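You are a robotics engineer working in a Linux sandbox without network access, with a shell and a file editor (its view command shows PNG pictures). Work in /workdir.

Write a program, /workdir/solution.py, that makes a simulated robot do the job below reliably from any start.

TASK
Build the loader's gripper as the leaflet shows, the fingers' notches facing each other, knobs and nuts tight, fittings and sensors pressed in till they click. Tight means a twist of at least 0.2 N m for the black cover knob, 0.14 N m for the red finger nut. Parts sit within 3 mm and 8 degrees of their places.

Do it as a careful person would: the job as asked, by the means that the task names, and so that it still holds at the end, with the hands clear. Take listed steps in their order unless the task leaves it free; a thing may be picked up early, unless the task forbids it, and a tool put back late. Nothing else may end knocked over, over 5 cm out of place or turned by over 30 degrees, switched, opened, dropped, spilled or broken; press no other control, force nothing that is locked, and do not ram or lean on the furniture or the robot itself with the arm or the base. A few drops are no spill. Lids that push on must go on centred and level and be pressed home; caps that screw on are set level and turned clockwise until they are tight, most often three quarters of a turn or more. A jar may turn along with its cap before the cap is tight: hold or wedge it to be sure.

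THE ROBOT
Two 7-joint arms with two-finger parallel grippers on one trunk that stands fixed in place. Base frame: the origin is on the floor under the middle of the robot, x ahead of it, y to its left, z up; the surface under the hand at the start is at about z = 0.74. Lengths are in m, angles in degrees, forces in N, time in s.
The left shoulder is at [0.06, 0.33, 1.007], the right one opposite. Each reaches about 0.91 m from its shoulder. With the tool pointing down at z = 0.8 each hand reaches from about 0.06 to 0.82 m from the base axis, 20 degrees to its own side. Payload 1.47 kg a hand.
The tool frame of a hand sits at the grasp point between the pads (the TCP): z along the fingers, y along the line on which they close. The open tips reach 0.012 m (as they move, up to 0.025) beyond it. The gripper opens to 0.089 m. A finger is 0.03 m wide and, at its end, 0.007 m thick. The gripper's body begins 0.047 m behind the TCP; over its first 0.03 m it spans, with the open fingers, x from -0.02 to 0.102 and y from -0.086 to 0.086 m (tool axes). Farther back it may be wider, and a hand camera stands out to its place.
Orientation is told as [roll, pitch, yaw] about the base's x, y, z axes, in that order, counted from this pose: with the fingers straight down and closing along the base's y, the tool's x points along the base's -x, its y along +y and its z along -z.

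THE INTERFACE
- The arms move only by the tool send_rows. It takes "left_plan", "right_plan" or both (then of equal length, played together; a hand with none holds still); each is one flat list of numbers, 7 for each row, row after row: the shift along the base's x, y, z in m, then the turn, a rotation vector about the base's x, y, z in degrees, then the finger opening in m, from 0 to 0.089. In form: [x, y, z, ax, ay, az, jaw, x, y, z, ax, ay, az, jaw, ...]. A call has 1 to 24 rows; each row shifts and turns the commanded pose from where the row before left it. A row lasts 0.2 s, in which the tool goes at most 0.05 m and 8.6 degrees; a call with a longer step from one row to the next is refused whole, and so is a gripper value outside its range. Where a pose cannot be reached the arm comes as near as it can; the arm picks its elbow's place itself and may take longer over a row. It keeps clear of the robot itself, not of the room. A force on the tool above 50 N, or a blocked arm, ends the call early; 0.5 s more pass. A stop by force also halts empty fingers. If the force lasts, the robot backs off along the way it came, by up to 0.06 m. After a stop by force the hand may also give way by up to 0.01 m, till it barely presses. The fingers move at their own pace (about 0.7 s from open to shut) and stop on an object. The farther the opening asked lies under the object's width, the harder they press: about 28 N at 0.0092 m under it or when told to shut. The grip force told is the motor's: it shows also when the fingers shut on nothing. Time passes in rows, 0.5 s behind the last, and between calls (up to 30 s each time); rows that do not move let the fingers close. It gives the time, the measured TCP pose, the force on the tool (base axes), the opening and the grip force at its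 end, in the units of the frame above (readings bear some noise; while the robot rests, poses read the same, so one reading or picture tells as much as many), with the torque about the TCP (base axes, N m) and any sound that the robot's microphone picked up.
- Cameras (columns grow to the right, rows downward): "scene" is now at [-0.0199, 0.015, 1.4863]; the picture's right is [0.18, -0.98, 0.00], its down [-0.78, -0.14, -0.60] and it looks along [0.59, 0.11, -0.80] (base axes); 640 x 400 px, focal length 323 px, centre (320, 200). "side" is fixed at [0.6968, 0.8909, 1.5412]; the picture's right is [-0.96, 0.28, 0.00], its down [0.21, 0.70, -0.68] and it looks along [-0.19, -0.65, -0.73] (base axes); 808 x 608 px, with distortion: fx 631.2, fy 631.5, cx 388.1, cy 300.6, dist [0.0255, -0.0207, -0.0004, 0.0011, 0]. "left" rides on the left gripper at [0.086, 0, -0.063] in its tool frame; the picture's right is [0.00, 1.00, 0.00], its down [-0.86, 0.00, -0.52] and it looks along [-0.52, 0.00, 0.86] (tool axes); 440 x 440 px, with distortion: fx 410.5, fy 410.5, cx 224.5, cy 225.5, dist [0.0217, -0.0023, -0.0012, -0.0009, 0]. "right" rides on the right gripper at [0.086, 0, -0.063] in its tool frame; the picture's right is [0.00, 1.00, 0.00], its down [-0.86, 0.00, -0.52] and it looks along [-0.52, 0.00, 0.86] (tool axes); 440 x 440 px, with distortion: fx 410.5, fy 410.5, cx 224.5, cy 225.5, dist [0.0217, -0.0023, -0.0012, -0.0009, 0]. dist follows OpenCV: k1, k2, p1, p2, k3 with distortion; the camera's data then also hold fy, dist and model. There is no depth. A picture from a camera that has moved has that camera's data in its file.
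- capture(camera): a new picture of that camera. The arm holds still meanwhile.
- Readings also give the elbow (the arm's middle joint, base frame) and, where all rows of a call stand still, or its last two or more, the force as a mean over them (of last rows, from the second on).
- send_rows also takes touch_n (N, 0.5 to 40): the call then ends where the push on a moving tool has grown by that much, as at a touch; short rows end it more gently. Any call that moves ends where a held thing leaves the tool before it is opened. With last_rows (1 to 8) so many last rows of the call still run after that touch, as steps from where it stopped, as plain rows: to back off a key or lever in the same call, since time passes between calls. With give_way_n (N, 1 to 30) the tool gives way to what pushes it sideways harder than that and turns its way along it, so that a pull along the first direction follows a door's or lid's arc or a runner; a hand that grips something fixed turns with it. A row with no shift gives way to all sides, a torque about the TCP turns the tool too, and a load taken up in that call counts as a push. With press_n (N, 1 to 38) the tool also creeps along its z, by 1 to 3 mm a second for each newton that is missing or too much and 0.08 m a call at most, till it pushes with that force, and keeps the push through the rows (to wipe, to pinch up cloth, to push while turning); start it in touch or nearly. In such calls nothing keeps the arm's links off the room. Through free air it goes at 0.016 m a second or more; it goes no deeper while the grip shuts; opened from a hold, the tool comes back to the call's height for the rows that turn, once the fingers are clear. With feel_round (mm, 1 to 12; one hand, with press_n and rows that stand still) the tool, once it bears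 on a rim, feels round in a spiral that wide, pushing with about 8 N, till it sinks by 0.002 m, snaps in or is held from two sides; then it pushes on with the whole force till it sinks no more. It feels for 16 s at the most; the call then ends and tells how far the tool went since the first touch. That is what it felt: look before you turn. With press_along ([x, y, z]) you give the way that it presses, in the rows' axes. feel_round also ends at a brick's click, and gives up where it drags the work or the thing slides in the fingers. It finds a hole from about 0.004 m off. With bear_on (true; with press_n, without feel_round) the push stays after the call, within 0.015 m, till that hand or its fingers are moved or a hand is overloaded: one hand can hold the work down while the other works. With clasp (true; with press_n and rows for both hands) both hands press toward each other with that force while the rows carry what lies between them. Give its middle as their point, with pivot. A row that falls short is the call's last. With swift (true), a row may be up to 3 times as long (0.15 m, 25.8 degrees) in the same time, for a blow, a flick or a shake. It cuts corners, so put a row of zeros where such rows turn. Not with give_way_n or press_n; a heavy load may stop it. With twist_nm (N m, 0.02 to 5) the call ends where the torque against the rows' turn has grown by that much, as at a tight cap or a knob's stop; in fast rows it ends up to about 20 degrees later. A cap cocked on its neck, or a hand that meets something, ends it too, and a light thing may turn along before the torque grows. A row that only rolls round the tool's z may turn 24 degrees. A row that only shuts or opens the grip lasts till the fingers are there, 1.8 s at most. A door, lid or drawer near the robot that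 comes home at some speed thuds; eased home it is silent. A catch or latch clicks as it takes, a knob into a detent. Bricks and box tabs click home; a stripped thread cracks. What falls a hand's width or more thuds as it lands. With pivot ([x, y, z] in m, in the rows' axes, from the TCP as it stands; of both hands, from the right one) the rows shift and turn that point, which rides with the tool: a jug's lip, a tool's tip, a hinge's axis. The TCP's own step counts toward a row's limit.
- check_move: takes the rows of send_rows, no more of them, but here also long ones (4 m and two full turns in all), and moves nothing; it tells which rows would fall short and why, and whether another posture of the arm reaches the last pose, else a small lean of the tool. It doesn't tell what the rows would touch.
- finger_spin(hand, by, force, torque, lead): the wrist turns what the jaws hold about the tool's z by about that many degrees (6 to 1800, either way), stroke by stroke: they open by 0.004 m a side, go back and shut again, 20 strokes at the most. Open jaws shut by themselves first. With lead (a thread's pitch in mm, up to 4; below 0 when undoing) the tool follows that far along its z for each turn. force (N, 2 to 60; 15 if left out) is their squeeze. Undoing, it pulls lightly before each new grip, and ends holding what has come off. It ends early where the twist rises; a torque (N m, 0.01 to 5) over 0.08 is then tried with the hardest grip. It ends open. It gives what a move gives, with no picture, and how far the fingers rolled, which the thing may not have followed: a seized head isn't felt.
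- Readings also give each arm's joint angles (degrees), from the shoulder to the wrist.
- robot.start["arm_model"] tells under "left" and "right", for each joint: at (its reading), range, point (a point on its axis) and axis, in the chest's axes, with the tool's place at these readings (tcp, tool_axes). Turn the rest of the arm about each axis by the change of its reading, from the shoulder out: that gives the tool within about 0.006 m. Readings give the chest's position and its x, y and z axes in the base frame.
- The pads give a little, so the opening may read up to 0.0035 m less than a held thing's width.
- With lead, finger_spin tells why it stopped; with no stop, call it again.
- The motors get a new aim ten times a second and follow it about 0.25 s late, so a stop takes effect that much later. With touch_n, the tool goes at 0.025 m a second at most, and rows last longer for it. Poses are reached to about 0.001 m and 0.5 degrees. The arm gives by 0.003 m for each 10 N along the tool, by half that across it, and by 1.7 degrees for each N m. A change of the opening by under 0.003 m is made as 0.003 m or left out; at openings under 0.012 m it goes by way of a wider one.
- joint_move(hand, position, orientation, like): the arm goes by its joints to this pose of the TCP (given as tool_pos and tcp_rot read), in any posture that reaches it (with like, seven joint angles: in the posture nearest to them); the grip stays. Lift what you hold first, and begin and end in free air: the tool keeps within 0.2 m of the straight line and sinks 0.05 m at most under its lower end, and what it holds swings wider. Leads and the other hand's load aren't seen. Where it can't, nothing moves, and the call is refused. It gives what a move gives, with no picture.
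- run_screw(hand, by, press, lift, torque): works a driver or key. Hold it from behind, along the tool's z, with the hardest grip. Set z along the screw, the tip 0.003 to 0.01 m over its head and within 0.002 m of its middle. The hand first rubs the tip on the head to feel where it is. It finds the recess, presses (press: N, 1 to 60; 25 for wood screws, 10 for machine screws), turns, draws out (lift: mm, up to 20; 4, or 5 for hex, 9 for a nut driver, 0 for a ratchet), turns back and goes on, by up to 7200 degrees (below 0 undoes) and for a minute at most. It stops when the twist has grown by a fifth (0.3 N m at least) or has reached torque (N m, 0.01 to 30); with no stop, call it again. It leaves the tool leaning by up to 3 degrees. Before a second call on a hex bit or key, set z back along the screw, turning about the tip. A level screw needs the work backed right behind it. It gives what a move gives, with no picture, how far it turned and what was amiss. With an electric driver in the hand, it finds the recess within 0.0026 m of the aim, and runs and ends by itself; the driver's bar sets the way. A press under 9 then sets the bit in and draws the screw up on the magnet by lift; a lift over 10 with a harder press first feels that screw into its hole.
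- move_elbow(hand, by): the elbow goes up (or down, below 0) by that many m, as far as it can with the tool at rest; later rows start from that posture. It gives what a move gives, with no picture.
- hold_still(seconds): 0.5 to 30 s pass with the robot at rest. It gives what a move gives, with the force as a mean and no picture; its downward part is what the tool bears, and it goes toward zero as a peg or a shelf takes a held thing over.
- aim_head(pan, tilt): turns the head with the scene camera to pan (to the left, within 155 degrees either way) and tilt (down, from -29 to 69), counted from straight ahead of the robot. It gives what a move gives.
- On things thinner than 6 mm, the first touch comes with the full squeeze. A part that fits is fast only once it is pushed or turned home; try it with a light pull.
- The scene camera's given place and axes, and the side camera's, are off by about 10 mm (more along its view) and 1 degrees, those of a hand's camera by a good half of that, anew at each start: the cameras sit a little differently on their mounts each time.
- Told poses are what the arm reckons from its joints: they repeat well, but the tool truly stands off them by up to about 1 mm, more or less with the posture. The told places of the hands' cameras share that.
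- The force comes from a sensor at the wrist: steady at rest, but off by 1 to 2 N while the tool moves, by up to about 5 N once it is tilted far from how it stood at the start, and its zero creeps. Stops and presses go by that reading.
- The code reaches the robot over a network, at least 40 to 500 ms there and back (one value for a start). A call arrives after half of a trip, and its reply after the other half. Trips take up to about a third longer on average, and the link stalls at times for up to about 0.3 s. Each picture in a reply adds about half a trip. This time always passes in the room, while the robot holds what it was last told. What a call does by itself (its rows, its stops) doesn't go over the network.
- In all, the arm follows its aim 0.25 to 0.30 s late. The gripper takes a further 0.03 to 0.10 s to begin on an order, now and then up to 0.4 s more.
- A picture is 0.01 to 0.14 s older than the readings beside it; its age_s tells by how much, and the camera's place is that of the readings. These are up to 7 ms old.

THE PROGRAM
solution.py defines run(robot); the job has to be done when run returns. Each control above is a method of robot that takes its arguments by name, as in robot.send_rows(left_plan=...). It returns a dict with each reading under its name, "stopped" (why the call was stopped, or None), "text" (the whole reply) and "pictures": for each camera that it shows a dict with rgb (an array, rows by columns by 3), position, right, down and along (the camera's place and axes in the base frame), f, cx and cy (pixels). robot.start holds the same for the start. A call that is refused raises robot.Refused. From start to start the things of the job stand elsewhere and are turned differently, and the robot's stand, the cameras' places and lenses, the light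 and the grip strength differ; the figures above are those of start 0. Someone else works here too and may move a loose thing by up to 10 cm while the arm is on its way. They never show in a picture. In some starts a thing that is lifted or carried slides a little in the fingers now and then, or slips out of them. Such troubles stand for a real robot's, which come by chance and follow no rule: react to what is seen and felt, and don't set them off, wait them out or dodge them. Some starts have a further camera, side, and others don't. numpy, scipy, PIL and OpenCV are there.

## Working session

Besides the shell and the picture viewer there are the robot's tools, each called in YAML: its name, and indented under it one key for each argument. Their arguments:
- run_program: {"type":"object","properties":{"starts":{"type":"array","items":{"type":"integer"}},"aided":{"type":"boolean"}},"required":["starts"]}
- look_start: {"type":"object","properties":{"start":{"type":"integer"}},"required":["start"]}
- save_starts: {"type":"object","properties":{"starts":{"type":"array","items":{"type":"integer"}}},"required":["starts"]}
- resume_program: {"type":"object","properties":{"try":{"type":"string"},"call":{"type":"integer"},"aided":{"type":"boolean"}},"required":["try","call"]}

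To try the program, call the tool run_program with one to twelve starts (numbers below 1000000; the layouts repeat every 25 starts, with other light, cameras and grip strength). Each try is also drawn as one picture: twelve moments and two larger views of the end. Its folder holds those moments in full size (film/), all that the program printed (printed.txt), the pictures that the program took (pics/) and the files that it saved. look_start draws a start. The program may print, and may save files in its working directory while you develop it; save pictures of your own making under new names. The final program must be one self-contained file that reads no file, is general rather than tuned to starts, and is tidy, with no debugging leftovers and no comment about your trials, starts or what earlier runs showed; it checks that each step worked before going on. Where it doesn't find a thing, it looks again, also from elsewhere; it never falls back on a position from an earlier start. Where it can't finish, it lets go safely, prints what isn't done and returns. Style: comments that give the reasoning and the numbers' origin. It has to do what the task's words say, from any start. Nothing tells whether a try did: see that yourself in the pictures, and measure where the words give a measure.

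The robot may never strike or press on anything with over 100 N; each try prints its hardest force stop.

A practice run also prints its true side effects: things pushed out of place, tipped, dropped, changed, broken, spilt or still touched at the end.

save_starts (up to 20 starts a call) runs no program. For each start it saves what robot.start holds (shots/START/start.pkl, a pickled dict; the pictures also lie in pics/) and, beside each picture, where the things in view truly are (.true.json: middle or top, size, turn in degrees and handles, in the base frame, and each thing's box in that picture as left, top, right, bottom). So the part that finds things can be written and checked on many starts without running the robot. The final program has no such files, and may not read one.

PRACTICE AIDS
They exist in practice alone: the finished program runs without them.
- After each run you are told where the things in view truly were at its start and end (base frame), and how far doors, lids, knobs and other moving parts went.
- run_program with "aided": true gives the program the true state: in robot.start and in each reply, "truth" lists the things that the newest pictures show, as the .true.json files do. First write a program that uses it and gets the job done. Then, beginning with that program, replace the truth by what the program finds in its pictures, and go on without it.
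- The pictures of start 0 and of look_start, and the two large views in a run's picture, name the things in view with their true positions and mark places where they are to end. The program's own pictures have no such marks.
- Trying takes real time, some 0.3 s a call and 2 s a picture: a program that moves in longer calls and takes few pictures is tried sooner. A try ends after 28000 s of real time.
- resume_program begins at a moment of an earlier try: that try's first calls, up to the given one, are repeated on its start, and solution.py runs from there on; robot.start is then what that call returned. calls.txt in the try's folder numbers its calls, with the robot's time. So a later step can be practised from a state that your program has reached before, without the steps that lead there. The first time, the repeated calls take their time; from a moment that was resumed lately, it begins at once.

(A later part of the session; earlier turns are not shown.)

```bash
cd /workdir && cat src/05_dev.py src/10_base.py src/20_shape.py
```

```text
import numpy as np, pickle, time, os  #DEV
_LOG = []  #DEV
def log(*a):  #DEV
    if not _LOG: _LOG.append(open('log.txt', 'a') if not os.path.exists('/workdir/src') or os.getcwd() != '/workdir' else __import__('sys').stdout)  #DEV
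    with np.printoptions(precision=4, suppress=True, linewidth=250): _LOG[0].write(' '.join(f'{v:.4g}' if isinstance(v, float) else str(v) for v in a) + '\n'); _LOG[0].flush()  #DEV
def log_reply(arm, n, options):  #DEV
    r = arm.reply; known = ('left_', 'right_', 'chest', 'head', 't:', 'left joints', 'right joints')  #DEV
    extra = [l[:110] for l in r['text'].split('\n') if not l.startswith(known)]  #DEV
    log(f"    #{getattr(arm.robot, '_n', 0)} t={r['t']} {arm.hand[0]} {n} {options if len(options) else ''}", (arm.tool[:3, 3] * 1000).round(1), r[arm.hand + '_tcp_rot'], 'e', ((arm.tool - arm.aim)[:3, 3] * 1000).round(1), 'F', arm.force, 'Mz', arm.moment[2], 'w', arm.width, arm.joints.round().astype(int), *extra)  #DEV
def log_view(arm, view):  #DEV
    view.number = getattr(arm.robot, '_n', 0); log(f"    #{view.number} pic {arm.hand}")  #DEV
    with open('views.pkl', 'ab') as f: pickle.dump(dict(n=view.number, hand=arm.hand, tool=arm.tool, width=arm.width, mount=arm.mount, told=view.told), f)  #DEV
def log_fit(view, kind, T):  #DEV
    with open('fits.pkl', 'ab') as f: pickle.dump((view.number, kind.name, T), f)  #DEV
def log_hunt(scene, views, lost, reach):  #DEV
    with open('hunts.pkl', 'ab') as f: pickle.dump(dict(kind=lost.kind.name, last=lost.pose, reach=reach, views=[(v.number, v.pose) for v in views], things=[(t.kind.name, t.pose, t.fixed) for t in scene.things]), f)  #DEV
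DEV = dict(state=None, stop=None, skip=())  #DEV
def dev_save(job, step):  #DEV
    call = DEV.get('offset', 0) + getattr(job.robot, '_n', 1) - 1; log(f"STEP {job.steps.index(step)} {step.name} at #{getattr(job.robot, '_n', 0)} call {call} real {time.time() - _T0:.0f}")  #DEV
    sc = job.scene; st = dict(call=call, arms=[dict(offset=a.offset, mount=a.mount, aim=a.aim, jaw=a.jaw, tool=a.tool, joints=a.joints, kin=vars(a.kinematics)) for a in job.arms], relief=np.round(sc.relief * 1000).astype(np.int16),  #DEV
        things=[(t.kind.name, t.pose, t.merit, t.fixed, [s.thing for s in job.steps].index(t) if t in [s.thing for s in job.steps] else -1) for t in sc.things])  #DEV
    open(f"state{job.steps.index(step)}.z", 'wb').write(__import__('zlib').compress(pickle.dumps(st)))  #DEV
    return DEV['stop'] == job.steps.index(step)  #DEV
def dev_restore(job):  #DEV
    if not DEV['state']: return False  #DEV
    st = pickle.loads(__import__('zlib').decompress(DEV['state'])); kinds = {k.name: k for k in globals().values() if isinstance(k, Kind)}  #DEV
    DEV['offset'] = st.get('call', 303)  #DEV
    for a, d in zip(job.arms, st['arms']): a.mount, a.aim, a.jaw = d['mount'], d['aim'], d['jaw']; vars(a.kinematics).update(d['kin']); a.offset = d.get('offset', a.offset)  #DEV
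    sc = job.scene = Scene(st['things'][0][1]); sc.relief = st['relief'] / 1000  #DEV
    for name, T, merit, fixed, i in st['things'][1:]:  #DEV
        t = Thing(kinds[name], T, merit); t.fixed = fixed; sc.things.append(t)  #DEV
        if i >= 0: job.steps[i].thing = t; job.steps[i].alike = inverse(job.steps[i].place(sc)) @ T if not job.steps[i].parent and t.kind is not RACK else np.eye(4)  #DEV
    return True  #DEV
_T0 = time.time()  #DEV
import functools
import itertools

import cv2
import numpy as np
from scipy import ndimage, optimize
from scipy.spatial.transform import Rotation

MM = 0.001
UP = np.array([0.0, 0.0, 1.0])
DOWN_TOOL = np.diag([-1.0, 1.0, -1.0])  # tool axes at roll = pitch = yaw = 0
HANDS = ("left", "right")


class Trouble(Exception):
    """A step did not work out; the caller looks again and retries."""


# --------------------------------------------------------------------------
# Poses: 4 x 4 matrices, metres; angles in degrees
# --------------------------------------------------------------------------

def turn(vector):
    return Rotation.from_rotvec(vector, degrees=True).as_matrix()


def turn_vector(matrix):
    return Rotation.from_matrix(matrix).as_rotvec(degrees=True)


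def pose(position=(0, 0, 0), axes=None):
    T = np.eye(4)
    T[:3, 3] = position
    if axes is not None:
        T[:3, :3] = axes
    return T


def flat_pose(x, y, z, yaw=0.0):
    return pose((x, y, z), turn((0, 0, yaw)))


def inverse(T):
    return pose(-T[:3, :3].T @ T[:3, 3], T[:3, :3].T)


def apply(T, points):
    return np.asarray(points, float) @ T[:3, :3].T + T[:3, 3]


def apply_each(poses, points):
    """The points under each of many poses."""
    return points @ poses[:, :3, :3].transpose(0, 2, 1) + poses[:, None, :3, 3]


def shifted(T, shift):
    return pose(T[:3, 3] + shift, T[:3, :3])


def raised(poses, height):
    higher = np.array(poses, float)
    higher[..., 2, 3] += height
    return higher


def nudged(T, six):
    """T shifted (mm) and turned (degrees) along its own axes."""
    return T @ pose(np.asarray(six[:3]) * MM, turn(six[3:]))


def yaw_of(T):
    return np.degrees(np.arctan2(T[1, 0], T[0, 0]))


def wrap(angle, period=360.0):
    return (angle + period / 2) % period - period / 2


def unit(v):
    return v / np.linalg.norm(v, axis=-1, keepdims=True)


def apart(A, B):
    """Distance and angle between two poses."""
    return (np.linalg.norm(A[:3, 3] - B[:3, 3]),
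            np.linalg.norm(turn_vector(A[:3, :3] @ B[:3, :3].T)))


def tool_axes(yaw, pitch=0.0, roll=0.0):
    """Pitch above 0 raises the camera's side of the hand."""
    return Rotation.from_euler("xyz", (roll, pitch, yaw), degrees=True).as_matrix() @ DOWN_TOOL


def tilt_of(tools):
    """How far tool poses lean from pointing straight down."""
    return np.degrees(np.arccos(np.clip(-tools[..., 2, 2], -1, 1)))


# --------------------------------------------------------------------------
# Shapes: stacks of prisms and cylinders, given in mm
# --------------------------------------------------------------------------

COLOURS = ("none", "any", "mat", "grey", "light", "dark", "red", "orange", "brass", "blue", "wood")


def rect(x0, x1, y0, y1):
    return np.array([[x0, y0], [x1, y0], [x1, y1], [x0, y1]], float)


def square(side):
    return rect(-side / 2, side / 2, -side / 2, side / 2)


def polar(radii, angles):
    a = np.radians(angles)
    return np.c_[radii * np.cos(a), radii * np.sin(a)]


def in_polygon(corners, x, y):
    inside = np.zeros(x.shape, bool)
    for (ax, ay), (bx, by) in zip(corners, np.roll(corners, -1, 0)):
        if ay != by:
            inside ^= ((ay > y) != (by > y)) & (x < ax + (y - ay) * (bx - ax) / (by - ay))
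    return inside


class Solid:
    """A prism (corners) or a cylinder (centre and radius) along z; without a colour, a hole."""

    def __init__(self, outline, radius, z0, z1, colour):
        self.outline, self.radius, self.colour = outline, radius, colour
        low, high = (outline.min(0), outline.max(0)) if radius is None else (outline - radius, outline + radius)
        self.low, self.high = np.r_[low, z0], np.r_[high, z1]

    def contains(self, points):
        x, y, z = np.moveaxis(points, -1, 0)
        (x0, y0, z0), (x1, y1, z1) = self.low, self.high
        hit = (z > z0) & (z < z1) & (x > x0) & (x < x1) & (y > y0) & (y < y1)
        if self.radius is None:
            hit[hit] = in_polygon(self.outline, x[hit], y[hit])
        else:
            hit[hit] = np.hypot(x[hit] - self.outline[0], y[hit] - self.outline[1]) < self.radius
        return hit


class Shape:
    """A solid, and points along those of its edges that show in a picture.

    `show` names the edges to use: t(op), b(ottom) and s(ides).
    """

    def __init__(self, step=1.5):
        self.step = step
        self.colour = "light"
        self.solids = []
        self.points = np.zeros((0, 3))
        self.tangents = np.zeros((0, 3))
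        self.limbs = []

    def paint(self, colour):
        """Sets the colour of the solids that follow."""
        self.colour = colour
        return self

    def count(self, length):
        return max(1, int(round(length / self.step)))

    def add_edge(self, points, tangents):
        self.points = np.r_[self.points, points * MM]
        self.tangents = np.r_[self.tangents, np.broadcast_to(tangents, points.shape)]

    def line(self, a, b):
        a, b = np.array(a, float), np.array(b, float)
        n = self.count(np.linalg.norm(b - a))
        self.add_edge(a + np.outer((np.arange(n) + 0.5) / n, b - a), unit(b - a))
        return self

    def ring(self, radius, z, at=(0, 0)):
        n = max(12, self.count(2 * np.pi * radius))
        spokes = polar(1.0, np.arange(n) * 360 / n)
        self.add_edge(np.c_[at + radius * spokes, np.full(n, z)],
                      np.c_[-spokes[:, 1], spokes[:, 0], np.zeros(n)])
        return self

    def prism(self, corners, z0, z1, show="t", hole=False):
        self.solids.append(Solid(corners * MM, None, z0 * MM, z1 * MM, None if hole else self.colour))
        for a, b in zip(corners, np.roll(corners, -1, 0)):
            for key, z in (("t", z1), ("b", z0)):
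                if key in show:
                    self.line((*a, z), (*b, z))
            if "s" in show:
                self.line((*a, z0), (*a, z1))
        return self

    def cylinder(self, radius, z0, z1, show="t", hole=False, at=(0, 0)):
        centre = np.array(at, float) * MM
        self.solids.append(Solid(centre, radius * MM, z0 * MM, z1 * MM, None if hole else self.colour))
        for key, z in (("t", z1), ("b", z0)):
            if key in show:
                self.ring(radius, z, at)
        if "s" in show:
            n = self.count(z1 - z0)
            self.limbs.append((centre, radius * MM, (z0 + (z1 - z0) * (np.arange(n) + 0.5) / n) * MM))
        return self

    def edges(self, eye):
        """Edge points and tangents; the outline of a cylinder depends on the eye."""
        points, tangents = [self.points], [self.tangents]
        for centre, radius, heights in self.limbs:
            to_eye = eye[:2] - centre
            bearing = np.degrees(np.arctan2(to_eye[1], to_eye[0]))
            half = np.degrees(np.arccos(min(1.0, radius / np.linalg.norm(to_eye))))
            for xy in centre + polar(radius, [bearing - half, bearing + half]):
                points.append(np.c_[np.tile(xy, (len(heights), 1)), heights])
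                tangents.append(np.tile(UP, (len(heights), 1)))
        return np.concatenate(points), np.concatenate(tangents)

    def contains(self, points):
        inside = np.zeros(points.shape[:-1], bool)
        for solid in self.solids:
            inside = inside | solid.contains(points) if solid.colour else inside & ~solid.contains(points)
        return inside

    def bounds(self):
        solids = [solid for solid in self.solids if solid.colour]
        return np.array([np.min([s.low for s in solids], 0), np.max([s.high for s in solids], 0)])

    def with_all_edges(self):
        """The same solid for a part that may lie any way up."""
        twin, (low, high) = Shape(self.step), self.bounds()
        for solid in self.solids:
            z0, z1 = max(solid.low[2], low[2] - 0.01 * MM) / MM, min(solid.high[2], high[2] + 0.01 * MM) / MM
            hole = not solid.colour
            show = "tb" if hole or len(solid.outline) > 8 else "tbs"
            if solid.radius is None:
                twin.prism(solid.outline / MM, z0, z1, show, hole)
            else:
                twin.cylinder(solid.radius / MM, z0, z1, show, hole, solid.outline / MM)
        return twin

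    def skin(self, step):
        """Points of a grid that lie just under the surface, and their colours."""
        faces = np.array([(s.low + 0.1 * MM, s.high - 0.1 * MM) for s in self.solids if s.colour]).reshape(-1, 3)
        spans = [np.union1d(np.arange(at.min(), at.max(), step), at) for at in faces.T]
        grid = np.stack(np.meshgrid(*spans, indexing="ij"), -1)
        inside = self.contains(grid)
        points = grid[inside & ~ndimage.binary_erosion(inside)]
        colours = np.zeros(len(points), int)
        for solid in self.solids:
            if solid.colour:
                colours[solid.contains(points)] = COLOURS.index(solid.colour)
        return points, colours


class Stack:
    """Shapes at fixed poses, which are fitted as one."""

    def __init__(self, members):
        self.members = members

    def edges(self, eye):
        edges = [(T, *shape.edges(apply(inverse(T), eye))) for shape, T in self.members]
        return (np.concatenate([apply(T, points) for T, points, _ in edges]),
                np.concatenate([tangents @ T[:3, :3].T for T, _, tangents in edges]))

    def contains(self, points):
        return np.any([shape.contains(apply(inverse(T), points)) for shape, T in self.members], 0)
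```

```bash
cd /workdir && cat src/25_parts.py src/30_view.py
```

```text
# --------------------------------------------------------------------------
# The kit. Sizes (mm) were measured in close-ups of the hand cameras; as edges
# are bevelled, they are the sizes at which the edges show.
# --------------------------------------------------------------------------

def toothed(count, root, tip, root_half, tip_half):
    """Outline of a gear or star; a tooth's half-widths are shares of the pitch."""
    angles = np.add.outer(np.arange(count), [-root_half, -tip_half, tip_half, root_half]) * 360 / count
    return polar(np.tile([root, tip, tip, root], count), angles.ravel())


def spins(step):
    return [pose(axes=turn((0, 0, angle))) for angle in np.arange(0, 360, step)]


def with_flips(turns, thickness):
    """Adds the same turns for a flat part lying on its other face."""
    return turns + [T @ pose((0, 0, thickness * MM), turn((180, 0, 0))) for T in turns]


class Rest:
    """A way to lie on a level surface: how the part is tipped, and after what yaw it looks the same."""

    def __init__(self, tip=(0, 0, 0), period=360, lift=0.0):
        self.axes, self.period, self.lift = turn(tip), period, lift * MM


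class Grip:
    """Where the pads go: the middle of the gripped faces, the bearings of the closing line
    in the part's xy plane, the width, and how far the tips reach past the middle, at best and at least."""

    def __init__(self, middle, bearings, width, depth, least):
        self.middle, self.width = np.array(middle) * MM, width * MM
        self.lines = np.c_[polar(1.0, np.array(bearings, float)), np.zeros(len(bearings))]
        self.depth, self.least = depth * MM, least * MM


class Kind:
    """`alike` lists the poses, relative to a place, that all count as sitting in that place."""

    def __init__(self, name, shape, rests, grip=None, alike=(np.eye(4),)):
        self.name, self.shape, self.rests, self.grip, self.alike = name, shape, rests, grip, alike
        low, high = shape.bounds()
        self.middle, self.radius = (low + high) / 2, np.linalg.norm(high - low) / 2
        self.grain = float(np.clip(self.radius / 55, 0.7 * MM, 2 * MM))
        self.skin, self.colours = shape.skin(self.grain)
        self.main_colour = COLOURS[np.bincount(self.colours).argmax()]
        self.tumbled_shape = shape.with_all_edges()

    def lying(self, rest, x, y, level, yaw):
        """The pose of the part at rest on that level, its middle over (x, y)."""
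        middle = rest.axes @ self.middle
        foot = (self.skin @ rest.axes[2]).min() - 0.1 * MM
        return flat_pose(x, y, level + rest.lift, yaw) @ pose((-middle[0], -middle[1], -foot), rest.axes)

    def tipped_by(self, ups):
        """For directions in the part's frame that point up: by how much it is tipped from its usual rest."""
        usual = np.array([alike[:3, :3] @ self.rests[0].axes[2] for alike in self.alike])
        return np.degrees(np.arccos(np.clip(ups @ usual.T, -1, 1).max(-1)))

    def settled(self, T, level):
        """The pose in its usual rest on that level that is nearest to T."""
        rest = self.rests[-1]
        axes = max(((T @ alike)[:3, :3] @ rest.axes.T for alike in self.alike), key=lambda axes: axes[2, 2])
        return self.lying(rest, *apply(T, self.middle)[:2], level, yaw_of(axes))


def body_shape():
    """Origin on the table under the pin; the manifold lies toward -x."""
    shape = Shape(2.5).paint("grey").prism(rect(-71.6, 41.6, -134.6, 134.6), 0, 7.6)
    for x, y in itertools.product((-62, 32), (-125, 125)):
        shape.cylinder(5.1, 7, 9.7, at=(x, y))
    shape.prism(rect(-66.85, -29, -99.9, 99.9), 7, 30, "").prism(rect(-29.8, 29.8, -114.7, 114.7), 7, 47.7)
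    shape.line((-66.85, -99.9, 30), (-66.85, 99.9, 30))
    shape.prism(rect(-23.66, 23.66, -70.14, 70.14), 36.2, 47.71, "tb", hole=True)
    shape.step = 1.0
    for side in (-1, 1):
        shape.line((-66.85, side * 99.9, 30), (-30, side * 99.9, 30))
        shape.cylinder(5.07, 18, 30.01, hole=True, at=(-50, side * 26))
        shape.cylinder(6.3, 18, 30.01, hole=True, at=(-50, side * 80))
        shape.cylinder(3.92, 47, 62, "s", at=(0, side * 98)).cylinder(2.96, 62, 63.2, at=(0, side * 98))
    return shape.cylinder(4.05, 36, 57, "s").cylinder(3.03, 57, 58.2)


def rack_shape():
    """Origin under the post; the toothed bar runs toward -x."""
    corners = np.array([(13.6, -22.67), (13.6, 22.67), (-87.7, 22.67), (-87.7, 12.35), (-13.6, 12.35), (-13.6, -22.67)])
    shape = Shape(1.2).prism(corners, 0, 11.3, "")
    for i, z in itertools.product((0, 1, 2, 4, 5), (0, 11.3)):  # the toothed side gives no straight edge
        shape.line((*corners[i], z), (*corners[(i + 1) % 6], z))
    shape.prism(rect(-10.66, 10.66, -11.1, 11.1), 11, 19.5).prism(square(13.52), 19, 44.5, "ts")
    return shape.cylinder(2.97, 44, 54, "s").cylinder(2.0, 54, 55)


def cover_shape():
    shape = Shape(2.0).prism(rect(-112.8, 112.8, -29.1, 29.1), 0, 6).cylinder(9, -1, 6.01, hole=True)
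    for side in (-1, 1):
        shape.prism(rect(side * 37.6, side * 68.3, -11.75, 11.75), -1, 6.01, hole=True)
        shape.cylinder(4.4, -1, 6.01, hole=True, at=(side * 98, 0))
    return shape


def plug_shape(colour, radius):
    """The 12 mm plug of a sensor or fitting, with its chamfered end at the origin."""
    return Shape(0.8).paint(colour).cylinder(radius - 0.9, 0, 1.3, "b").cylinder(radius, 1.2, 12.3, "s")


ON_SIDE, UPSIDE_DOWN = (0, 90, 0), (180, 0, 0)
ALL_ROUND = range(0, 180, 15)
FINGER_OUTLINE = np.array([(13.7, 19.76), (-38.6, 19.76), (-38.6, 19), (-19.75, 0),
                           (-38.6, -19), (-38.6, -19.76), (13.7, -19.76)])

BODY = Kind("body", body_shape(), [Rest()])
HOLDER = Kind("wooden holder", Shape(2.5).paint("wood").prism(rect(-95, 95, -19, 19), 0, 18), [Rest(period=180)])
TRESTLE = Kind(
    "trestle",
    Shape(2.0).paint("wood").prism(rect(-84, -72, -24, 24), 0, 14).prism(rect(72, 84, -24, 24), 0, 14)
    .prism(rect(-72, 72, -8, 8), 0, 4),
    [Rest(period=180)])
PINION = Kind(
    "pinion",
    Shape(0.8).paint("brass").prism(toothed(14, 9, 11.6, 0.36, 0.13), 0, 11.2, "")
    .cylinder(8.44, 11, 27.7, "ts").cylinder(4.4, -1, 27.71, hole=True),
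    [Rest(period=0)], Grip((0, 0, 21), ALL_ROUND, 17, 7, 0), spins(15))
RACK = Kind("rack", rack_shape(), [Rest()], Grip((0, 0, 34), (0, 90), 14, 11, 2))
COVER = Kind(
    "cover", cover_shape(), [Rest(period=180, lift=14), Rest(period=180)],  # on its trestle, or flat
    Grip((0, 0, 3), (90,), 58.5, 5, 0), with_flips(spins(180), 6))
KNOB = Kind(
    "knob",
    Shape(0.8).paint("dark").cylinder(10, 0, 5, "").prism(toothed(8, 12.1, 15, 0.38, 0.125), 4.5, 15.6)
    .cylinder(4.22, -1, 15.61, hole=True),
    [Rest(period=45)], Grip((0, 0, 10), np.arange(22.5, 180, 45), 28.5, 5.5, -1), spins(15))
RISER = Kind(
    "riser", Shape(0.8).paint("blue").prism(square(25.8), 0, 11.9, "tbs").prism(square(15.45), -1, 11.91, hole=True),
    [Rest(period=90)], Grip((0, 0, 6), (0, 90), 26, 4, -2.5), with_flips(spins(90), 11.9))
FINGER = Kind(
    "notched finger", Shape(1.0).prism(FINGER_OUTLINE, 0, 14, "tb").prism(square(15.07), -1, 14.01, hole=True),
    [Rest()], Grip((-6, 0, 7), (90,), 40, 4.5, -2), with_flips(spins(360), 14))
NUT = Kind(
    "nut",
    Shape(0.8).paint("red").cylinder(9.2, 0, 4.5, "").cylinder(11.75, 4, 15.8, "ts").cylinder(3.6, -1, 15.81, hole=True),
    [Rest(period=0)], Grip((0, 0, 10), ALL_ROUND, 24, 5.5, -1), spins(15))
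SENSOR = Kind(
    "sensor",
    plug_shape("grey", 5.97).cylinder(5.53, 35, 42.3, "ts").paint("orange").cylinder(8.49, 12.15, 36, "tbs"),
    [Rest(ON_SIDE)], Grip((0, 0, 28), ALL_ROUND, 17, 7, 3), spins(10))
FITTING = Kind(
    "fitting",
    plug_shape("brass", 4.72).prism(polar(9.4, np.arange(30, 360, 60)), 12.2, 24.75, "tbs")
    .paint("blue").cylinder(6.8, 24.7, 30.85, "ts"),
    [Rest(ON_SIDE)], Grip((0, 0, 22), ALL_ROUND, 18.8, 6.5, 3), spins(10))
WOODEN_KINDS = (HOLDER, TRESTLE)
LOOSE_KINDS = (PINION, RACK, COVER, KNOB, RISER, FINGER, NUT, SENSOR, FITTING)


# --------------------------------------------------------------------------
# Pictures, and fitting the edges of a shape to them
# --------------------------------------------------------------------------

FAINT = 7.0  # in tone per pixel: grain gives slopes of about 2, a faint edge 6, a plain one over 20
CAMERA = pose((0.086, 0, -0.063), turn((0, -31.1, 0)) @ turn((0, 0, 90)))  # as told, in the tool frame


class View:
    """A picture of a hand's camera, taken with the fingers at `width`."""

    def __init__(self, picture, mount, width):
        u, _, vt = np.linalg.svd(np.array([picture["right"], picture["down"], picture["along"]], float).T)
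        self.told = pose(picture["position"], u @ vt)
        self.tool, self.width = self.told @ inverse(CAMERA), width
        self.focal = np.array([picture["f"], picture.get("fy", picture["f"])])
        self.centre = np.array([picture["cx"], picture["cy"]])
        self.dist = np.array(picture.get("dist", np.zeros(5)), float)
        self.rgb = np.ascontiguousarray(picture["rgb"])
        # The square root evens out contrast between dark and bright parts.
        self.tone = cv2.GaussianBlur(np.sqrt(self.rgb.astype(np.float32) * 255), (0, 0), 0.6)
        self.remount(mount)

    def remount(self, mount):
        """`mount` corrects the camera's told pose."""
        self.pose = self.told @ mount
        fingers = np.zeros(self.rgb.shape[:2], np.uint8)
        for box in finger_boxes(self.width):
            pixels = self.project(apply(self.tool, box_corners(box)))
            cv2.fillConvexPoly(fingers, cv2.convexHull(np.round(pixels).astype(np.int32)), 1)
        self.blocked = grown(fingers, 2)  # the pixels behind the hand's own fingers

    @property
    def eye(self):
        return self.pose[:3, 3]

    def masks(self):
        return colour_masks(self.rgb)

    def contrast(self):
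        """For each of eight directions, how plainly (up to 1) an edge that faces that way shows."""
        dy, dx = np.gradient(self.tone, axis=(0, 1))
        slopes = np.array([((dx * c + dy * s) ** 2).sum(2) for c, s in polar(1.0, np.arange(8) * 22.5)], np.float32)
        plain = (slopes - np.roll(slopes, 4, 0)) / (slopes + np.roll(slopes, 4, 0) + FAINT ** 2) * ~self.blocked
        return np.array([cv2.GaussianBlur(layer, (0, 0), 1.0) for layer in plain])

    def project(self, points, camera=None):
        local = apply(inverse(self.pose if camera is None else camera), points)
        xy = np.clip(local[..., :2] / np.maximum(local[..., 2:], 0.01), -1.5, 1.5)
        x, y = xy[..., 0], xy[..., 1]
        k1, k2, p1, p2, k3 = self.dist
        r2 = x * x + y * y
        gain = 1 + r2 * (k1 + r2 * (k2 + r2 * k3))
        bent = np.stack([x * gain + 2 * p1 * x * y + p2 * (r2 + 2 * x * x),
                         y * gain + 2 * p2 * x * y + p1 * (r2 + 2 * y * y)], -1)
        return bent * self.focal + self.centre

    def on_level(self, pixels, z):
        """Where the rays through these pixels meet the level z."""
        K = np.array([[self.focal[0], 0, self.centre[0]], [0, self.focal[1], self.centre[1]], [0, 0, 1]])
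        xy = cv2.undistortPoints(np.asarray(pixels, float).reshape(-1, 1, 2), K, self.dist).reshape(-1, 2)
        rays = np.c_[xy, np.ones(len(xy))] @ self.pose[:3, :3].T
        return self.eye + rays * ((z - self.eye[2]) / np.minimum(rays[:, 2:], -0.01))

    def shows(self, pixels, border=3):
        height, width = self.blocked.shape
        u, v = np.moveaxis(np.round(pixels).astype(int), -1, 0)
        inside = (u >= border) & (u < width - border) & (v >= border) & (v < height - border)
        return inside & ~self.blocked[np.clip(v, 0, height - 1), np.clip(u, 0, width - 1)]

    def sample(self, image, pixels):
        pixels = pixels.astype(np.float32)
        return cv2.remap(image, pixels[..., 0], pixels[..., 1], cv2.INTER_LINEAR, borderMode=cv2.BORDER_REPLICATE)


def facing(normals):
    """Which layer of a view's contrast belongs to each edge normal."""
    return np.round(np.degrees(np.arctan2(normals[..., 1], normals[..., 0])) / 22.5).astype(int) % 8


RAY_STEPS = np.r_[np.arange(0.7, 8, 0.8), np.arange(8, 70, 2.5)] * MM


def rays_to(eye, points):
    return points[:, None] + unit(eye - points)[:, None] * RAY_STEPS[:, None]


def visible_edges(view, shape, T, others=()):
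    """Edge points of the shape at pose T that the view shows, with their normals in the picture."""
    eye = apply(inverse(T), view.eye)
    points, tangents = shape.edges(eye)
    pixels = view.project(apply(T, points))
    along = view.project(apply(T, points + tangents * MM)) - pixels
    seen = view.shows(pixels) & (np.linalg.norm(along, axis=1) > 0.25)
    rays = rays_to(eye, points[seen])
    hidden = shape.contains(rays).any(1)
    for other, other_pose in others:
        hidden |= other.contains(apply(inverse(other_pose) @ T, rays)).any(1)
    seen[seen] = ~hidden
    return seen, points[seen], pixels[seen], unit(along[seen][:, ::-1] * (1, -1))


def find_edges(view, pixels, normals, reach):
    """For each point, the offset along its normal to the likeliest edge, and a weight of 0 to 1."""
    if not len(pixels):
        return np.zeros(0), np.zeros(0)
    offsets = np.arange(-np.ceil(reach) - 1.5, np.ceil(reach) + 2, 0.5)
    lines = pixels[:, None] + normals[:, None] * offsets[:, None]
    sideways = normals[:, None, ::-1] * (1, -1)
    profile = sum(view.sample(view.tone, lines + k * sideways) for k in (-1, 0, 1)) / 3
    slope = np.linalg.norm(profile[:, 2:] - profile[:, :-2], axis=2)
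    offsets = offsets[1:-1]
    before, middle, after = slope[:, :-2], slope[:, 1:-1], slope[:, 2:]
    strength = middle ** 2 / (middle ** 2 + FAINT ** 2)
    merit = (middle >= before) * (middle > after) * strength * middle ** 0.3
    merit *= np.exp(-0.5 * (offsets[1:-1] / (0.7 * reach)) ** 2)
    rows, best = np.arange(len(pixels)), merit.argmax(1)
    a, b, c = before[rows, best], middle[rows, best], after[rows, best]
    found = offsets[1:-1][best] + 0.25 * np.clip((a - c) / np.minimum(a - 2 * b + c, -1e-6), -1, 1)
    clear = view.shows(pixels + normals * found[:, None])
    return found, strength[rows, best] * (merit[rows, best] > 0) * clear


def tip_reach(width):
    """How far the fingertips stand beyond the TCP: they swing on links 55 mm long."""
    return (np.sqrt(55.0 ** 2 - (width / MM / 2 - 9) ** 2) - 29.8) * MM


def finger_boxes(width):
    """(low, high) corners, in the tool frame, of the boxes that make up the two fingers."""
    tip, pad = tip_reach(width) / MM, width / MM / 2
    boxes = [((-15.5, pad, tip - 42), (15.5, pad + 7, tip)),
             ((-10, pad + 7, tip - 42), (10, pad + 14, tip - 10)),
             ((-14, pad + 2, tip - 56), (14, pad + 21, tip - 37))]
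    return [np.array(box) * (1, side, 1) * MM for box in boxes for side in (-1, 1)]


def box_corners(box):
    return np.array(list(itertools.product(*box.T)))
```

```bash
cd /workdir && cat src/40_see.py src/50_scene.py
```

```text
def edge_slopes(view, points, normals, frame):
    """Pixels that each edge point moves along its normal, per mm and degree that `frame` moves."""
    pixels = view.project(points)
    moved = [view.project(apply(nudged(frame, 0.01 * step) @ inverse(frame), points)) for step in np.eye(6)]
    return ((np.array(moved) - pixels) * normals).sum(2).T / 0.01


def robust_step(slopes, offsets, weights, reach, so_far, slack):
    """One least-squares step that discounts stray edges and stays within about `slack` of the guess."""
    free = slack > 0
    slopes = slopes * free
    prior = np.diag(1 / np.where(free, slack, 1.0) ** 2)
    step = np.zeros(len(slack))
    # Neighbouring points err alike, so all together count as 40 that are good to a pixel.
    weights = weights * min(1.0, 40 / max(weights.sum(), 1.0))
    for _ in range(6):
        w = weights / (1 + ((offsets - slopes @ step) / (0.35 * reach)) ** 2)
        step = np.linalg.solve(slopes.T @ (slopes * w[:, None]) + prior, slopes.T @ (w * offsets) - prior @ so_far)
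    return step


def support_of(view, shape, T, others=()):
    """The share of the shape's visible edges that the picture bears out, and their number."""
    _, _, pixels, normals = visible_edges(view, shape, T, others)
    offsets, weights = find_edges(view, pixels, normals, 2.0)
    return (weights * np.exp(-0.5 * (offsets / 1.2) ** 2)).sum() / max(len(pixels), 1), len(pixels)


def fit(view, shape, T, frame, slack, reach, others=()):
    """Moves a shape from pose T onto its edges in the view.

    `slack` tells how far it may be off, in mm along and degrees about the axes
    of `frame`; `reach` is how far (m) edges are first searched for.
    """
    six, local = np.zeros(6), inverse(frame) @ T
    first = reach * view.focal[0] / np.linalg.norm(frame[:3, 3] - view.eye)
    for reach in np.r_[np.geomspace(max(first, 2.0), 2.0, 5), 1.5, 1.5]:
        _, points, pixels, normals = visible_edges(view, shape, T, others)
        slopes = edge_slopes(view, apply(T, points), normals, nudged(frame, six))
        six += robust_step(slopes, *find_edges(view, pixels, normals, reach), reach, six, np.array(slack, float))
        T = nudged(frame, six) @ local
    return T


def slides(view, shape, T, reach, depths=(0,)):
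    """The few shifts, up to `reach` across the line of sight and by one of the `depths`
    along it, that lay most of a shape's edges on edges."""
    found = []
    for depth in depths:
        moved = shifted(T, depth * view.pose[:3, 2])
        _, points, pixels, normals = visible_edges(view, shape, moved)
        if len(points):
            pixel = (apply(moved, points.mean(0)) - view.eye) @ view.pose[:3, 2] / view.focal[0]
            n = int(np.ceil(reach / pixel))
            layers = np.pad(view.contrast, ((0, 0), (n, n), (n, n)))
            score = sum(layers[k, v:v + 2 * n + 1, u:u + 2 * n + 1]
                        for k, (u, v) in zip(facing(normals), np.round(pixels).astype(int))) / len(points)
            found += [(score[v, u], view.pose[:3, :3] @ ((u - n) * pixel, (v - n) * pixel, depth))
                      for v, u in np.argwhere(score == ndimage.maximum_filter(score, 5))]
    return [shift for _, shift in sorted(found, key=lambda entry: -entry[0])[:3]]


def best_fit(view, shape, T, frame, slack, reach, starts, others=()):
    """Fits from several first guesses (nudges of `frame`); gives the best support and its pose."""
    fits = []
    for six in starts:
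        moved = nudged(frame, six)
        found = fit(view, shape, moved @ inverse(frame) @ T, moved, slack, reach, others)
        fits.append((support_of(view, shape, found, others)[0], found))
    best = max(support for support, _ in fits)
    return next(entry for entry in fits if entry[0] > best - 0.02)  # among equals, the earlier guess


# --------------------------------------------------------------------------
# Finding things by colour and outline
# --------------------------------------------------------------------------

def colour_masks(rgb):
    """Sorts pixels by colour. Logarithms, taken relative to the green mat, cancel the
    brightness and colour cast of the camera."""
    red, green, blue = np.moveaxis(np.log(cv2.GaussianBlur(rgb.astype(np.float32), (0, 0), 0.7) + 6), -1, 0)
    u, v = red - green, blue - green
    mat = (u + v < -0.2) & (np.abs(u - v) < 0.4) & (green > 3.6)
    if mat.sum() < 500:
        raise Trouble("the mat is out of sight")
    for _ in range(2):
        u0, v0 = np.median(u[mat]), np.median(v[mat])
        mat = np.hypot(u - u0, v - v0) < 0.13
    shade = green - np.median(green[mat])
    u, v = u - u0 - 0.23, v - v0 - 0.17  # grey lies this far from the mat's green
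    depth, hue = np.hypot(u, v), np.degrees(np.arctan2(v, u))
    grey = (depth < 0.17) & ~mat
    return {
        "mat": mat,
        "grey": grey | (depth < 0.3) & (hue > 45) & ~mat,  # the body's slate is a little blue
        "light": grey & (shade > 0),
        "dark": grey & (shade < -0.1) | (shade < -1.1) & (depth < 0.35),
        "red": (depth > 0.35) & (hue > -28) & (hue < 20),
        "orange": (depth > 0.4) & (hue > -67) & (hue <= -28),
        "brass": ((depth > 0.35) | (depth > 0.12) & (shade > 0.3)) & (hue > -105) & (hue <= -67),  # pale where it glares
        "blue": (depth > 0.35) & (hue > 105),
        "wood": (depth > 0.17) & (depth < 0.7) & (hue > -85) & (hue < -30),
    }


def disc(radius):
    size = 2 * int(round(radius)) + 1
    return cv2.getStructuringElement(cv2.MORPH_ELLIPSE, (size, size))


def grown(mask, radius):
    return cv2.dilate(mask.astype(np.uint8), disc(radius)) > 0


def silhouette(view, kind, T, margin):
    """The pixels that a thing covers, and `margin` pixels around."""
    mask = np.zeros(view.blocked.shape, np.uint8)
    pixels = np.round(view.project(apply(T, kind.skin))).astype(int)
    inside = ((pixels >= 0) & (pixels < mask.shape[::-1])).all(1)
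    mask[pixels[inside, 1], pixels[inside, 0]] = 1
    gap = kind.grain * view.focal[0] / np.linalg.norm(apply(T, kind.middle) - view.eye)
    return grown(mask, margin + 0.7 * gap)


class Finder:
    """Slides drawings of a kind, in each rest and yaw, over the patches of its colour."""

    MARGIN = 60  # pixels of unseen space around the picture, so that things on its border can match

    def __init__(self, view, kind, level, ignored):
        self.view, self.kind, self.level = view, kind, level
        masks = view.masks
        metres_per_pixel = (view.eye[2] - level) / view.focal[0]
        self.scale = min(1.0, metres_per_pixel / (1.5 * kind.grain))
        self.pixel = metres_per_pixel / self.scale
        seen = ~view.blocked & ~ignored
        self.own = [COLOURS[c] for c in np.unique(kind.colours)]
        self.inner = {name: self.shrunk(seen * (2.0 * masks[name] - 1)) for name in self.own}
        # Around a thing lies mat. Its own colour there speaks most against it.
        self.outer = self.shrunk(seen * (0.7 * ~masks["mat"] + 0.6 * masks[kind.main_colour] - 0.4)) + 0.4
        self.patches = self.shrunk(seen & masks[kind.main_colour]) > 0.5

    def shrunk(self, image):
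        small = cv2.resize(image.astype(np.float32), None, fx=self.scale, fy=self.scale, interpolation=cv2.INTER_AREA)
        return np.pad(small, self.MARGIN)

    def to_small(self, pixels):
        return (pixels + 0.5) * self.scale - 0.5 + self.MARGIN

    def to_level(self, small, z):
        return self.view.on_level((np.array(small) - self.MARGIN + 0.5) / self.scale - 0.5, z)[0]

    def score_map(self, T, colours, window):
        """Scores (1 at best) for shifts of the drawing that keep its middle inside the window."""
        points = apply(T, self.kind.skin)
        order = np.argsort(points[:, 2])
        pixels = np.round(self.to_small(self.view.project(points[order]))).astype(int)
        blur = 2 if self.scale > 0.75 else 1  # colours bleed by a pixel or two
        rim = int(np.ceil(3 * MM / self.pixel)) + blur
        corner = pixels.min(0) - rim
        drawing = np.zeros((pixels.max(0) + rim + 1 - corner)[::-1], np.uint8)
        drawing[pixels[:, 1] - corner[1], pixels[:, 0] - corner[0]] = colours[order]
        halo = grown(drawing, rim) & ~grown(drawing, blur)
        middle = self.to_small(self.view.project(apply(T, self.kind.middle))) - corner
        left, top = np.maximum(window[0] - middle, 0).astype(int)
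        right, bottom = (window[1] - middle + drawing.shape[::-1] + 1).astype(int)
        if min(np.array(self.outer[top:bottom, left:right].shape) - drawing.shape) < 0:
            return np.zeros((1, 1)), middle

        def overlap(image, mask):
            return cv2.matchTemplate(image[top:bottom, left:right], mask.astype(np.float32), cv2.TM_CCORR)

        score = sum(overlap(self.inner[name], drawing == COLOURS.index(name)) for name in self.own)
        score = score / (drawing > COLOURS.index("any")).sum() - overlap(self.outer, halo) / halo.sum()
        return score, middle + (left, top)

    def best_in(self, window, rest):
        kind = self.kind
        spot = self.to_level(window.mean(0), self.level)
        # Bare metal mirrors the mat, except on faces that look up.
        colours = kind.colours.copy()
        covered = kind.shape.contains(kind.skin + rest.axes[2] * kind.grain)
        colours[covered & (colours == COLOURS.index("light"))] = COLOURS.index("any")
        step = min(15.0, np.degrees(5.5 * MM / kind.radius))
        best = (-1.0, None)
        for yaw in np.linspace(0, rest.period, max(1, int(rest.period / step)), endpoint=False):
            T = kind.lying(rest, *spot[:2], self.level, yaw)
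            scores, origin = self.score_map(T, colours, window)
            if scores.max() > best[0]:
                peak = origin + np.unravel_index(scores.argmax(), scores.shape)[::-1]
                found = self.to_level(peak, apply(T, kind.middle)[2])
                best = (float(scores.max()), kind.lying(rest, *found[:2], self.level, yaw))
        return best

    def candidates(self):
        """(score, rest, pose) for each patch of the right colour and size."""
        _, _, stats, _ = cv2.connectedComponentsWithStats(grown(self.patches, 1).astype(np.uint8))
        least = 0.35 * (self.kind.radius / self.pixel) ** 2
        for x, y, width, height, area in stats[1:]:
            if area > least and max(width, height) > 0.5 * self.kind.radius / self.pixel:
                for rest in self.kind.rests:
                    score, T = self.best_in(np.array([(x, y), (x + width, y + height)]), rest)
                    if T is not None:
                        yield score, rest, T


# --------------------------------------------------------------------------
# What is where, and what room there is for the hand
# --------------------------------------------------------------------------

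TABLE = 0.74  # the level that the task gives; the calibration refines it
MAP_CORNER, MAP_SIZE, CELL = np.array([0.1, -0.9]), (720, 1200), 1.5 * MM
COARSE = 3  # cells of the map to one cell of the relief
RELIEF_LEVELS = np.array([0, 10, 20, 30, 45, 60, 80, 100, 125, 150, 180, 210, 240, 270]) * MM
TALLEST = 0.29  # the leaflet, an A3 sheet that leans back


def box_points(box, step):
    """Points on the faces of a box."""
    spans = [np.linspace(a, b, int(abs(b - a) / step) + 2) for a, b in np.transpose(box)]
    grid = np.stack(np.meshgrid(*spans, indexing="ij"), -1)
    faces = np.ones(grid.shape[:3], bool)
    faces[1:-1, 1:-1, 1:-1] = False
    return grid[faces]


@functools.cache
def hand_points(narrow, wide):
    """Tool-frame points on the fingers as they move between two openings, and on the rest of the hand."""
    fingers = [box_points(box, 3.5 * MM) for width in {narrow, wide} for box in finger_boxes(width)]
    tip, knuckle = tip_reach(narrow) / MM, wide / MM / 2 + 50
    boxes = [((-16, -knuckle, tip - 95), (16, knuckle, tip - 58)),
             ((-24, -52, -75), (24, 52, -44)), ((-38, -52, -155), (38, 52, -72)),  # the gripper's body
             ((-57, -18, -120), (-33, 18, -80)),  # its plug
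             ((30, -15, -100), (110, 15, -55)),  # the camera on its bracket
             ((-50, -50, -290), (50, 50, -160))]  # the wrist
    return np.concatenate(fingers), np.concatenate([box_points(np.array(box) * MM, 14 * MM) for box in boxes])


def cells_of(points):
    index = ((points[..., :2] - MAP_CORNER) / CELL).astype(int)
    return np.clip(index[..., 0], 0, MAP_SIZE[0] - 1), np.clip(index[..., 1], 0, MAP_SIZE[1] - 1)


class Heights:
    """A height map, widened by three margins: for fingertips, for the hand, and for travel."""

    def __init__(self, heights, floor):
        self.exact = cv2.morphologyEx(heights, cv2.MORPH_CLOSE, np.ones((3, 3), np.uint8))  # fills gaps in the skins
        self.tight, self.loose, wide = (cv2.dilate(self.exact, disc(n)) for n in (1, 6, 12))
        self.wide = np.maximum(wide, np.float32(floor))

    @staticmethod
    def gaps(heights, poses, points):
        """For each pose, how far the points stay above the map."""
        poses, gaps = np.asarray(poses, np.float32), [np.zeros(0)]
        for first in range(0, len(poses), 500):
            placed = apply_each(poses[first:first + 500], points.astype(np.float32))
            gaps.append((placed[..., 2] - heights[cells_of(placed)]).min(1))
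        return np.concatenate(gaps)

    def safe_levels(self, path, points):
        """Heights along a path of tool poses that keep the points 12 mm over everything."""
        moves = np.linalg.norm(np.diff(path[:, :2, 3], axis=0), axis=1)
        swings = 0.1 * np.linalg.norm(np.diff(path[:, :3, 0], axis=0), axis=1)  # of the camera, 0.1 m out
        run = np.cumsum(np.r_[0, moves + swings])
        # The ends may lie close beside something tall, which the arm then need not rise over.
        at_ends = np.minimum(run, run[-1] - run) < 0.03
        gaps = self.gaps(self.wide, path, points)
        gaps[at_ends] = np.maximum(gaps[at_ends], self.gaps(self.tight, path[at_ends], points) - 0.05)
        needed = path[:, 2, 3] + 0.012 - gaps
        needed[[0, -1]] = np.maximum(needed, path[:, 2, 3])[[0, -1]]
        # One rise and one descent; the arm cuts corners, so neither is steeper than 45 degrees.
        levels = np.minimum(np.maximum.accumulate(needed), np.maximum.accumulate(needed[::-1])[::-1])
        return (levels - np.abs(run[:, None] - run)).max(1)

    def crowding(self, tools, narrow, wide):
        """0 where the hand has room, 1 where the fingers come near something, infinite where it collides."""
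        fingers, rest = hand_points(narrow, wide)
        fits = (self.gaps(self.tight, tools, fingers) > 0.5 * MM) & (self.gaps(self.loose, tools, rest) > 4 * MM)
        return np.where(fits, self.gaps(self.loose, tools, fingers) < 0, np.inf)

    def room(self, level):
        """A map of the distance to the nearest thing that stands on the mat."""
        return cv2.distanceTransform((self.tight < level + MM).astype(np.uint8), cv2.DIST_L2, 5) * CELL


class Thing:
    def __init__(self, kind, pose, merit=1.0, fixed=False, tumbled=False):
        self.kind, self.pose, self.merit = kind, pose, merit
        self.fixed = fixed  # part of the bench or of the assembly
        self.tumbled = tumbled  # not in its usual rest on the mat
        self.shape = kind.tumbled_shape if tumbled else kind.shape

    @property
    def middle(self):
        return apply(self.pose, self.kind.middle)

    @property
    def round(self):
        """Whether it looks the same in any yaw."""
        return self.kind.rests[0].period == 0 and abs(self.pose[2, 2]) > 0.99

    def same_as(self, other):
        return self.kind is other.kind and np.linalg.norm(other.middle - self.middle) < 0.8 * self.kind.radius

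    def whole_in(self, view):
        return view.shows(view.project(apply(self.pose, self.kind.skin))).mean() > 0.9


class Scene:
    """Known things, and a relief of whatever else hides the mat."""

    def __init__(self, body):
        self.body = Thing(BODY, body, fixed=True)
        self.level = body[2, 3]
        self.things = [self.body]
        self.lost = None  # a part that is out of hand, as a Thing at the pose last known
        self.misses = []  # tool poses at which a grasp has failed
        index = np.indices((MAP_SIZE[0] // COARSE, MAP_SIZE[1] // COARSE)).reshape(2, -1).T
        self.ground = MAP_CORNER + (index + 0.5) * CELL * COARSE
        self.relief = np.full(len(self.ground), TALLEST)

    def loose(self, kind=None):
        return [thing for thing in self.things if not thing.fixed and kind in (None, thing.kind)]

    def forget(self, thing):
        self.things = [other for other in self.things if other is not thing]
        self.lost = None if self.lost is thing else self.lost

    def ill_fame(self, tool):
        """An extra cost for a tool pose like one at which the fingers have failed."""
        return 8 * sum(np.less(apart(tool, miss), (0.01, 8)).all() for miss in self.misses)

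    def solids(self, without=(), error=np.eye(4)):
        return [(thing.kind.shape, error @ thing.pose) for thing in self.things if thing.fixed and thing not in without]

    def heights(self, without=None):
        relief = self.relief.astype(np.float32).reshape(MAP_SIZE[0] // COARSE, -1)
        relief = cv2.medianBlur(relief, 3)  # scratches and grain are no obstacles
        ahead, aside = np.moveaxis(self.ground.reshape(*relief.shape, 2) - self.body.pose[:2, 3], -1, 0)
        # Tall things stand in a row behind the body. What hides the mat elsewhere is a part
        # (55 mm at the most), or lies past the table's edge.
        relief[ahead < 0.11] = relief[ahead < 0.11].clip(0, 0.055)
        # The leaflet, straight behind the body, leans back by 0.14 m over its height of 0.28 m.
        foot = np.maximum.accumulate(np.where(relief == 0, ahead, -1), 0)
        slope = ndimage.maximum_filter1d(0.005 + 2.2 * (ahead - foot), 13, 1)
        behind = (ahead >= 0.11) & (np.abs(aside) < 0.35)
        relief[behind] = np.minimum(relief, np.maximum(slope, 0.03))[behind]
        heights = np.kron(relief, np.ones((COARSE, COARSE), np.float32)) + np.float32(self.level)
        for thing in self.things:
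            if thing is not without:
                points = apply(thing.pose, thing.kind.skin)
                np.maximum.at(heights, cells_of(points), points[:, 2].astype(np.float32))
        # Someone may shift a loose part unseen, so travel stays over the tallest of them everywhere.
        tops = [apply(thing.pose, thing.kind.skin)[:, 2].max() for thing in self.loose()]
        floor = min(max(tops, default=self.level), self.level + 0.055)
        # A part that has not been found yet may lie on top of the assembly, which is 0.1 m high.
        return Heights(heights, self.level + 0.13 if self.lost and self.lost not in self.things else floor)

    def carve(self, view):
        """The space between the camera and the mat, or a known thing, is free of anything else."""
        clear = view.masks["mat"].copy()
        for thing in self.things:
            clear |= silhouette(view, thing.kind, thing.pose, 5)
        for height in RELIEF_LEVELS[RELIEF_LEVELS < view.eye[2] - self.level - 0.1]:
            cells = np.flatnonzero(self.relief > height)
            pixels = view.project(np.c_[self.ground[cells], np.full(len(cells), self.level + height)])
            shown = view.shows(pixels)
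            u, v = np.round(pixels[shown]).astype(int).T
            self.relief[cells[shown][clear[v, u]]] = height

    def backdrop(self, view, known=False):
        """The pixels of the leaflet and the floor. No part is over 60 mm wide, so that is
        whatever holds an 80 mm disc and is neither mat nor known."""
        radius = 0.04 * view.focal[0] / (view.eye[2] - self.level)
        core = cv2.distanceTransform((~(view.masks["mat"] | known)).astype(np.uint8), cv2.DIST_L2, 5) > radius
        return ndimage.distance_transform_edt(~core) < radius if core.any() else core

    def detect(self, view, kinds):
        """The things of these kinds that lie on the mat in this view."""
        ignored = self.backdrop(view)
        for thing in self.things:
            if thing.fixed or thing.kind not in kinds:
                ignored |= silhouette(view, thing.kind, thing.pose, 2)
        found = []
        while kinds:  # another pass finds things that touch one of their own colour
            seen = []
            for kind in kinds:
                for score, rest, T in Finder(view, kind, self.level, ignored).candidates():
                    if score > 0.3:
                        slack = (5, 5, 0, 0, 0, 10 * (rest.period > 0))
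                        T = fit(view, kind.shape, T, pose(apply(T, kind.middle)), slack, 3 * MM, self.solids())
                        seen.append(Thing(kind, T, score * support_of(view, kind.shape, T, self.solids())[0]))
                        log("      seen", kind.name, seen[-1].middle * 1000, yaw_of(T), score, seen[-1].merit)  #DEV
            kinds = set()
            for thing in sorted(seen, key=lambda thing: -thing.merit):
                own = silhouette(view, thing.kind, thing.pose, 0)
                if thing.merit > 0.2 and (own & ignored).sum() < 0.4 * own.sum():
                    found.append(thing)
                    kinds.add(thing.kind)
                    ignored |= grown(own, 3)
        return found

    def refit(self, view, thing):
        """The support and pose of a loose thing that is known to within a few millimetres."""
        shape, others = thing.shape, self.solids([thing])
        T = fit(view, shape, thing.pose, pose(thing.middle), (3, 3, 0, 0, 0, 0 if thing.round else 4), 3 * MM, others)
        return support_of(view, shape, T, others)[0], T

    def notice(self, view, kinds=LOOSE_KINDS, newer=True):
        """Updates the things from a view that looks down; returns those taken over from it.

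        A thing seen whole in a `newer` view replaces its old record; else the clearer sight wins.
        """
        found = self.detect(view, kinds)
        outlines = [(thing, silhouette(view, thing.kind, thing.pose, 2)) for thing in found]
        for thing in self.loose() if newer else ():
            if thing.whole_in(view) and not any(thing.same_as(other) for other in found):
                support, T = self.refit(view, thing)  # glare may bleach a part, but its edges stay
                if support > 0.6:
                    found.append(Thing(thing.kind, T, thing.merit))
                    continue
            own = silhouette(view, thing.kind, thing.pose, 0) & ~view.blocked
            taken = np.any([view.masks["mat"]] + [mask for other, mask in outlines if not thing.same_as(other)], 0)
            if own.sum() > 100 and taken[own].mean() > 0.75:
                self.things.remove(thing)  # the mat or something else shows there now
        for thing in found:
            twins = [other for other in self.loose() if thing.same_as(other)]
            if newer and thing.whole_in(view) or all(thing.merit > other.merit for other in twins):
                self.things = [other for other in self.things if other not in twins] + [thing]
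        return [thing for thing in found if thing in self.things]

    def reckoning_error(self, view, spot, held=()):
        """Where the view shows the body, against where it is known to be: the arm's error around a spot."""
        others = self.solids([self.body]) + list(held)
        seen = fit(view, BODY.shape, self.body.pose, pose(spot), (1, 1, 0.7, 0.15, 0.15, 0.2), 2.5 * MM, others)
        error = seen @ inverse(self.body.pose)  #DEV
        log("    error", (apply(error, spot) - spot) * 1000, turn_vector(error[:3, :3]), support_of(view, BODY.shape, seen, others))  #DEV
        log_fit(view, BODY, seen)  #DEV
        return seen @ inverse(self.body.pose)

    def strays(self, view, kind):
        """Spots where the view shows enough of a kind's colour that no known thing accounts for."""
        stray = view.masks[kind.main_colour] & ~view.blocked
        for thing in self.things:
            stray &= ~silhouette(view, thing.kind, thing.pose, 4)
        _, _, stats, centres = cv2.connectedComponentsWithStats(stray.astype(np.uint8))
        areas = stats[1:, cv2.CC_STAT_AREA] * ((view.eye[2] - self.level) / view.focal[0] / kind.radius) ** 2
        return [view.on_level(centre, self.level + 0.01)[0] for centre in centres[1:][(areas > 0.3) & (areas < 3)]]


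def body_sighting(view, T):
    """The support and pose of the body near T, in a view whose camera may be 30 mm off in any direction."""
    middle = pose(apply(T, BODY.middle))
    starts = [(*shift / MM, 0, 0, 0) for shift in slides(view, BODY.shape, T, 0.035, np.arange(-30, 31, 5) * MM)]
    return best_fit(view, BODY.shape, T, middle, (10, 10, 10, 2, 2, 2), 4 * MM, starts)


def find_body(view):
    """The support and pose of the likeliest body in a view that looks down; the camera may be uncalibrated."""
    best = (0.0, None)
    for score, _, T in Finder(view, BODY, TABLE, np.zeros_like(view.blocked)).candidates():
        if score > 0.3:
            # Its outline is the same either way round, and the drawings were tried in steps of 2 degrees.
            frame = pose(apply(T, BODY.middle))
            support, T = max((body_sighting(view, nudged(frame, (0, 0, 0, 0, 0, yaw)) @ inverse(frame) @ T)
                              for yaw in (0, 180)), key=lambda entry: entry[0])
            log("      body", T[:3, 3] * 1000, yaw_of(T), score, support)  #DEV
            best = max(best, (support * score ** 0.5, T), key=lambda entry: entry[0])
    return best


def calibrate(sightings, body):
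    """The body's pose and each camera's mount that best explain the sightings.

    A sighting is (hand, told camera pose, pose of the body in the camera's frame).
    """
    corners = box_corners(BODY.shape.bounds())

    def unpack(x):
        return nudged(body, (*x[:3], 0, 0, x[3])), {hand: nudged(np.eye(4), x[4 + 6 * i:10 + 6 * i])
                                                  for i, hand in enumerate(HANDS)}

    def misfit(x):
        T, mounts = unpack(x)
        errors = [(apply(told @ mounts[hand] @ seen, corners) - apply(T, corners)).ravel() / MM
                  for hand, told, seen in sightings]
        # Height is the weakest direction, so it leans on the table's given level.
        return np.concatenate(errors + [[5 * (T[2, 3] - TABLE) / MM], 0.02 * x[4:]])

    x = optimize.least_squares(misfit, np.zeros(16), loss="soft_l1").x
    log("calibration", x, "rms", misfit(x)[:-13].reshape(-1, 24).std(1))  #DEV
    return unpack(x)
```

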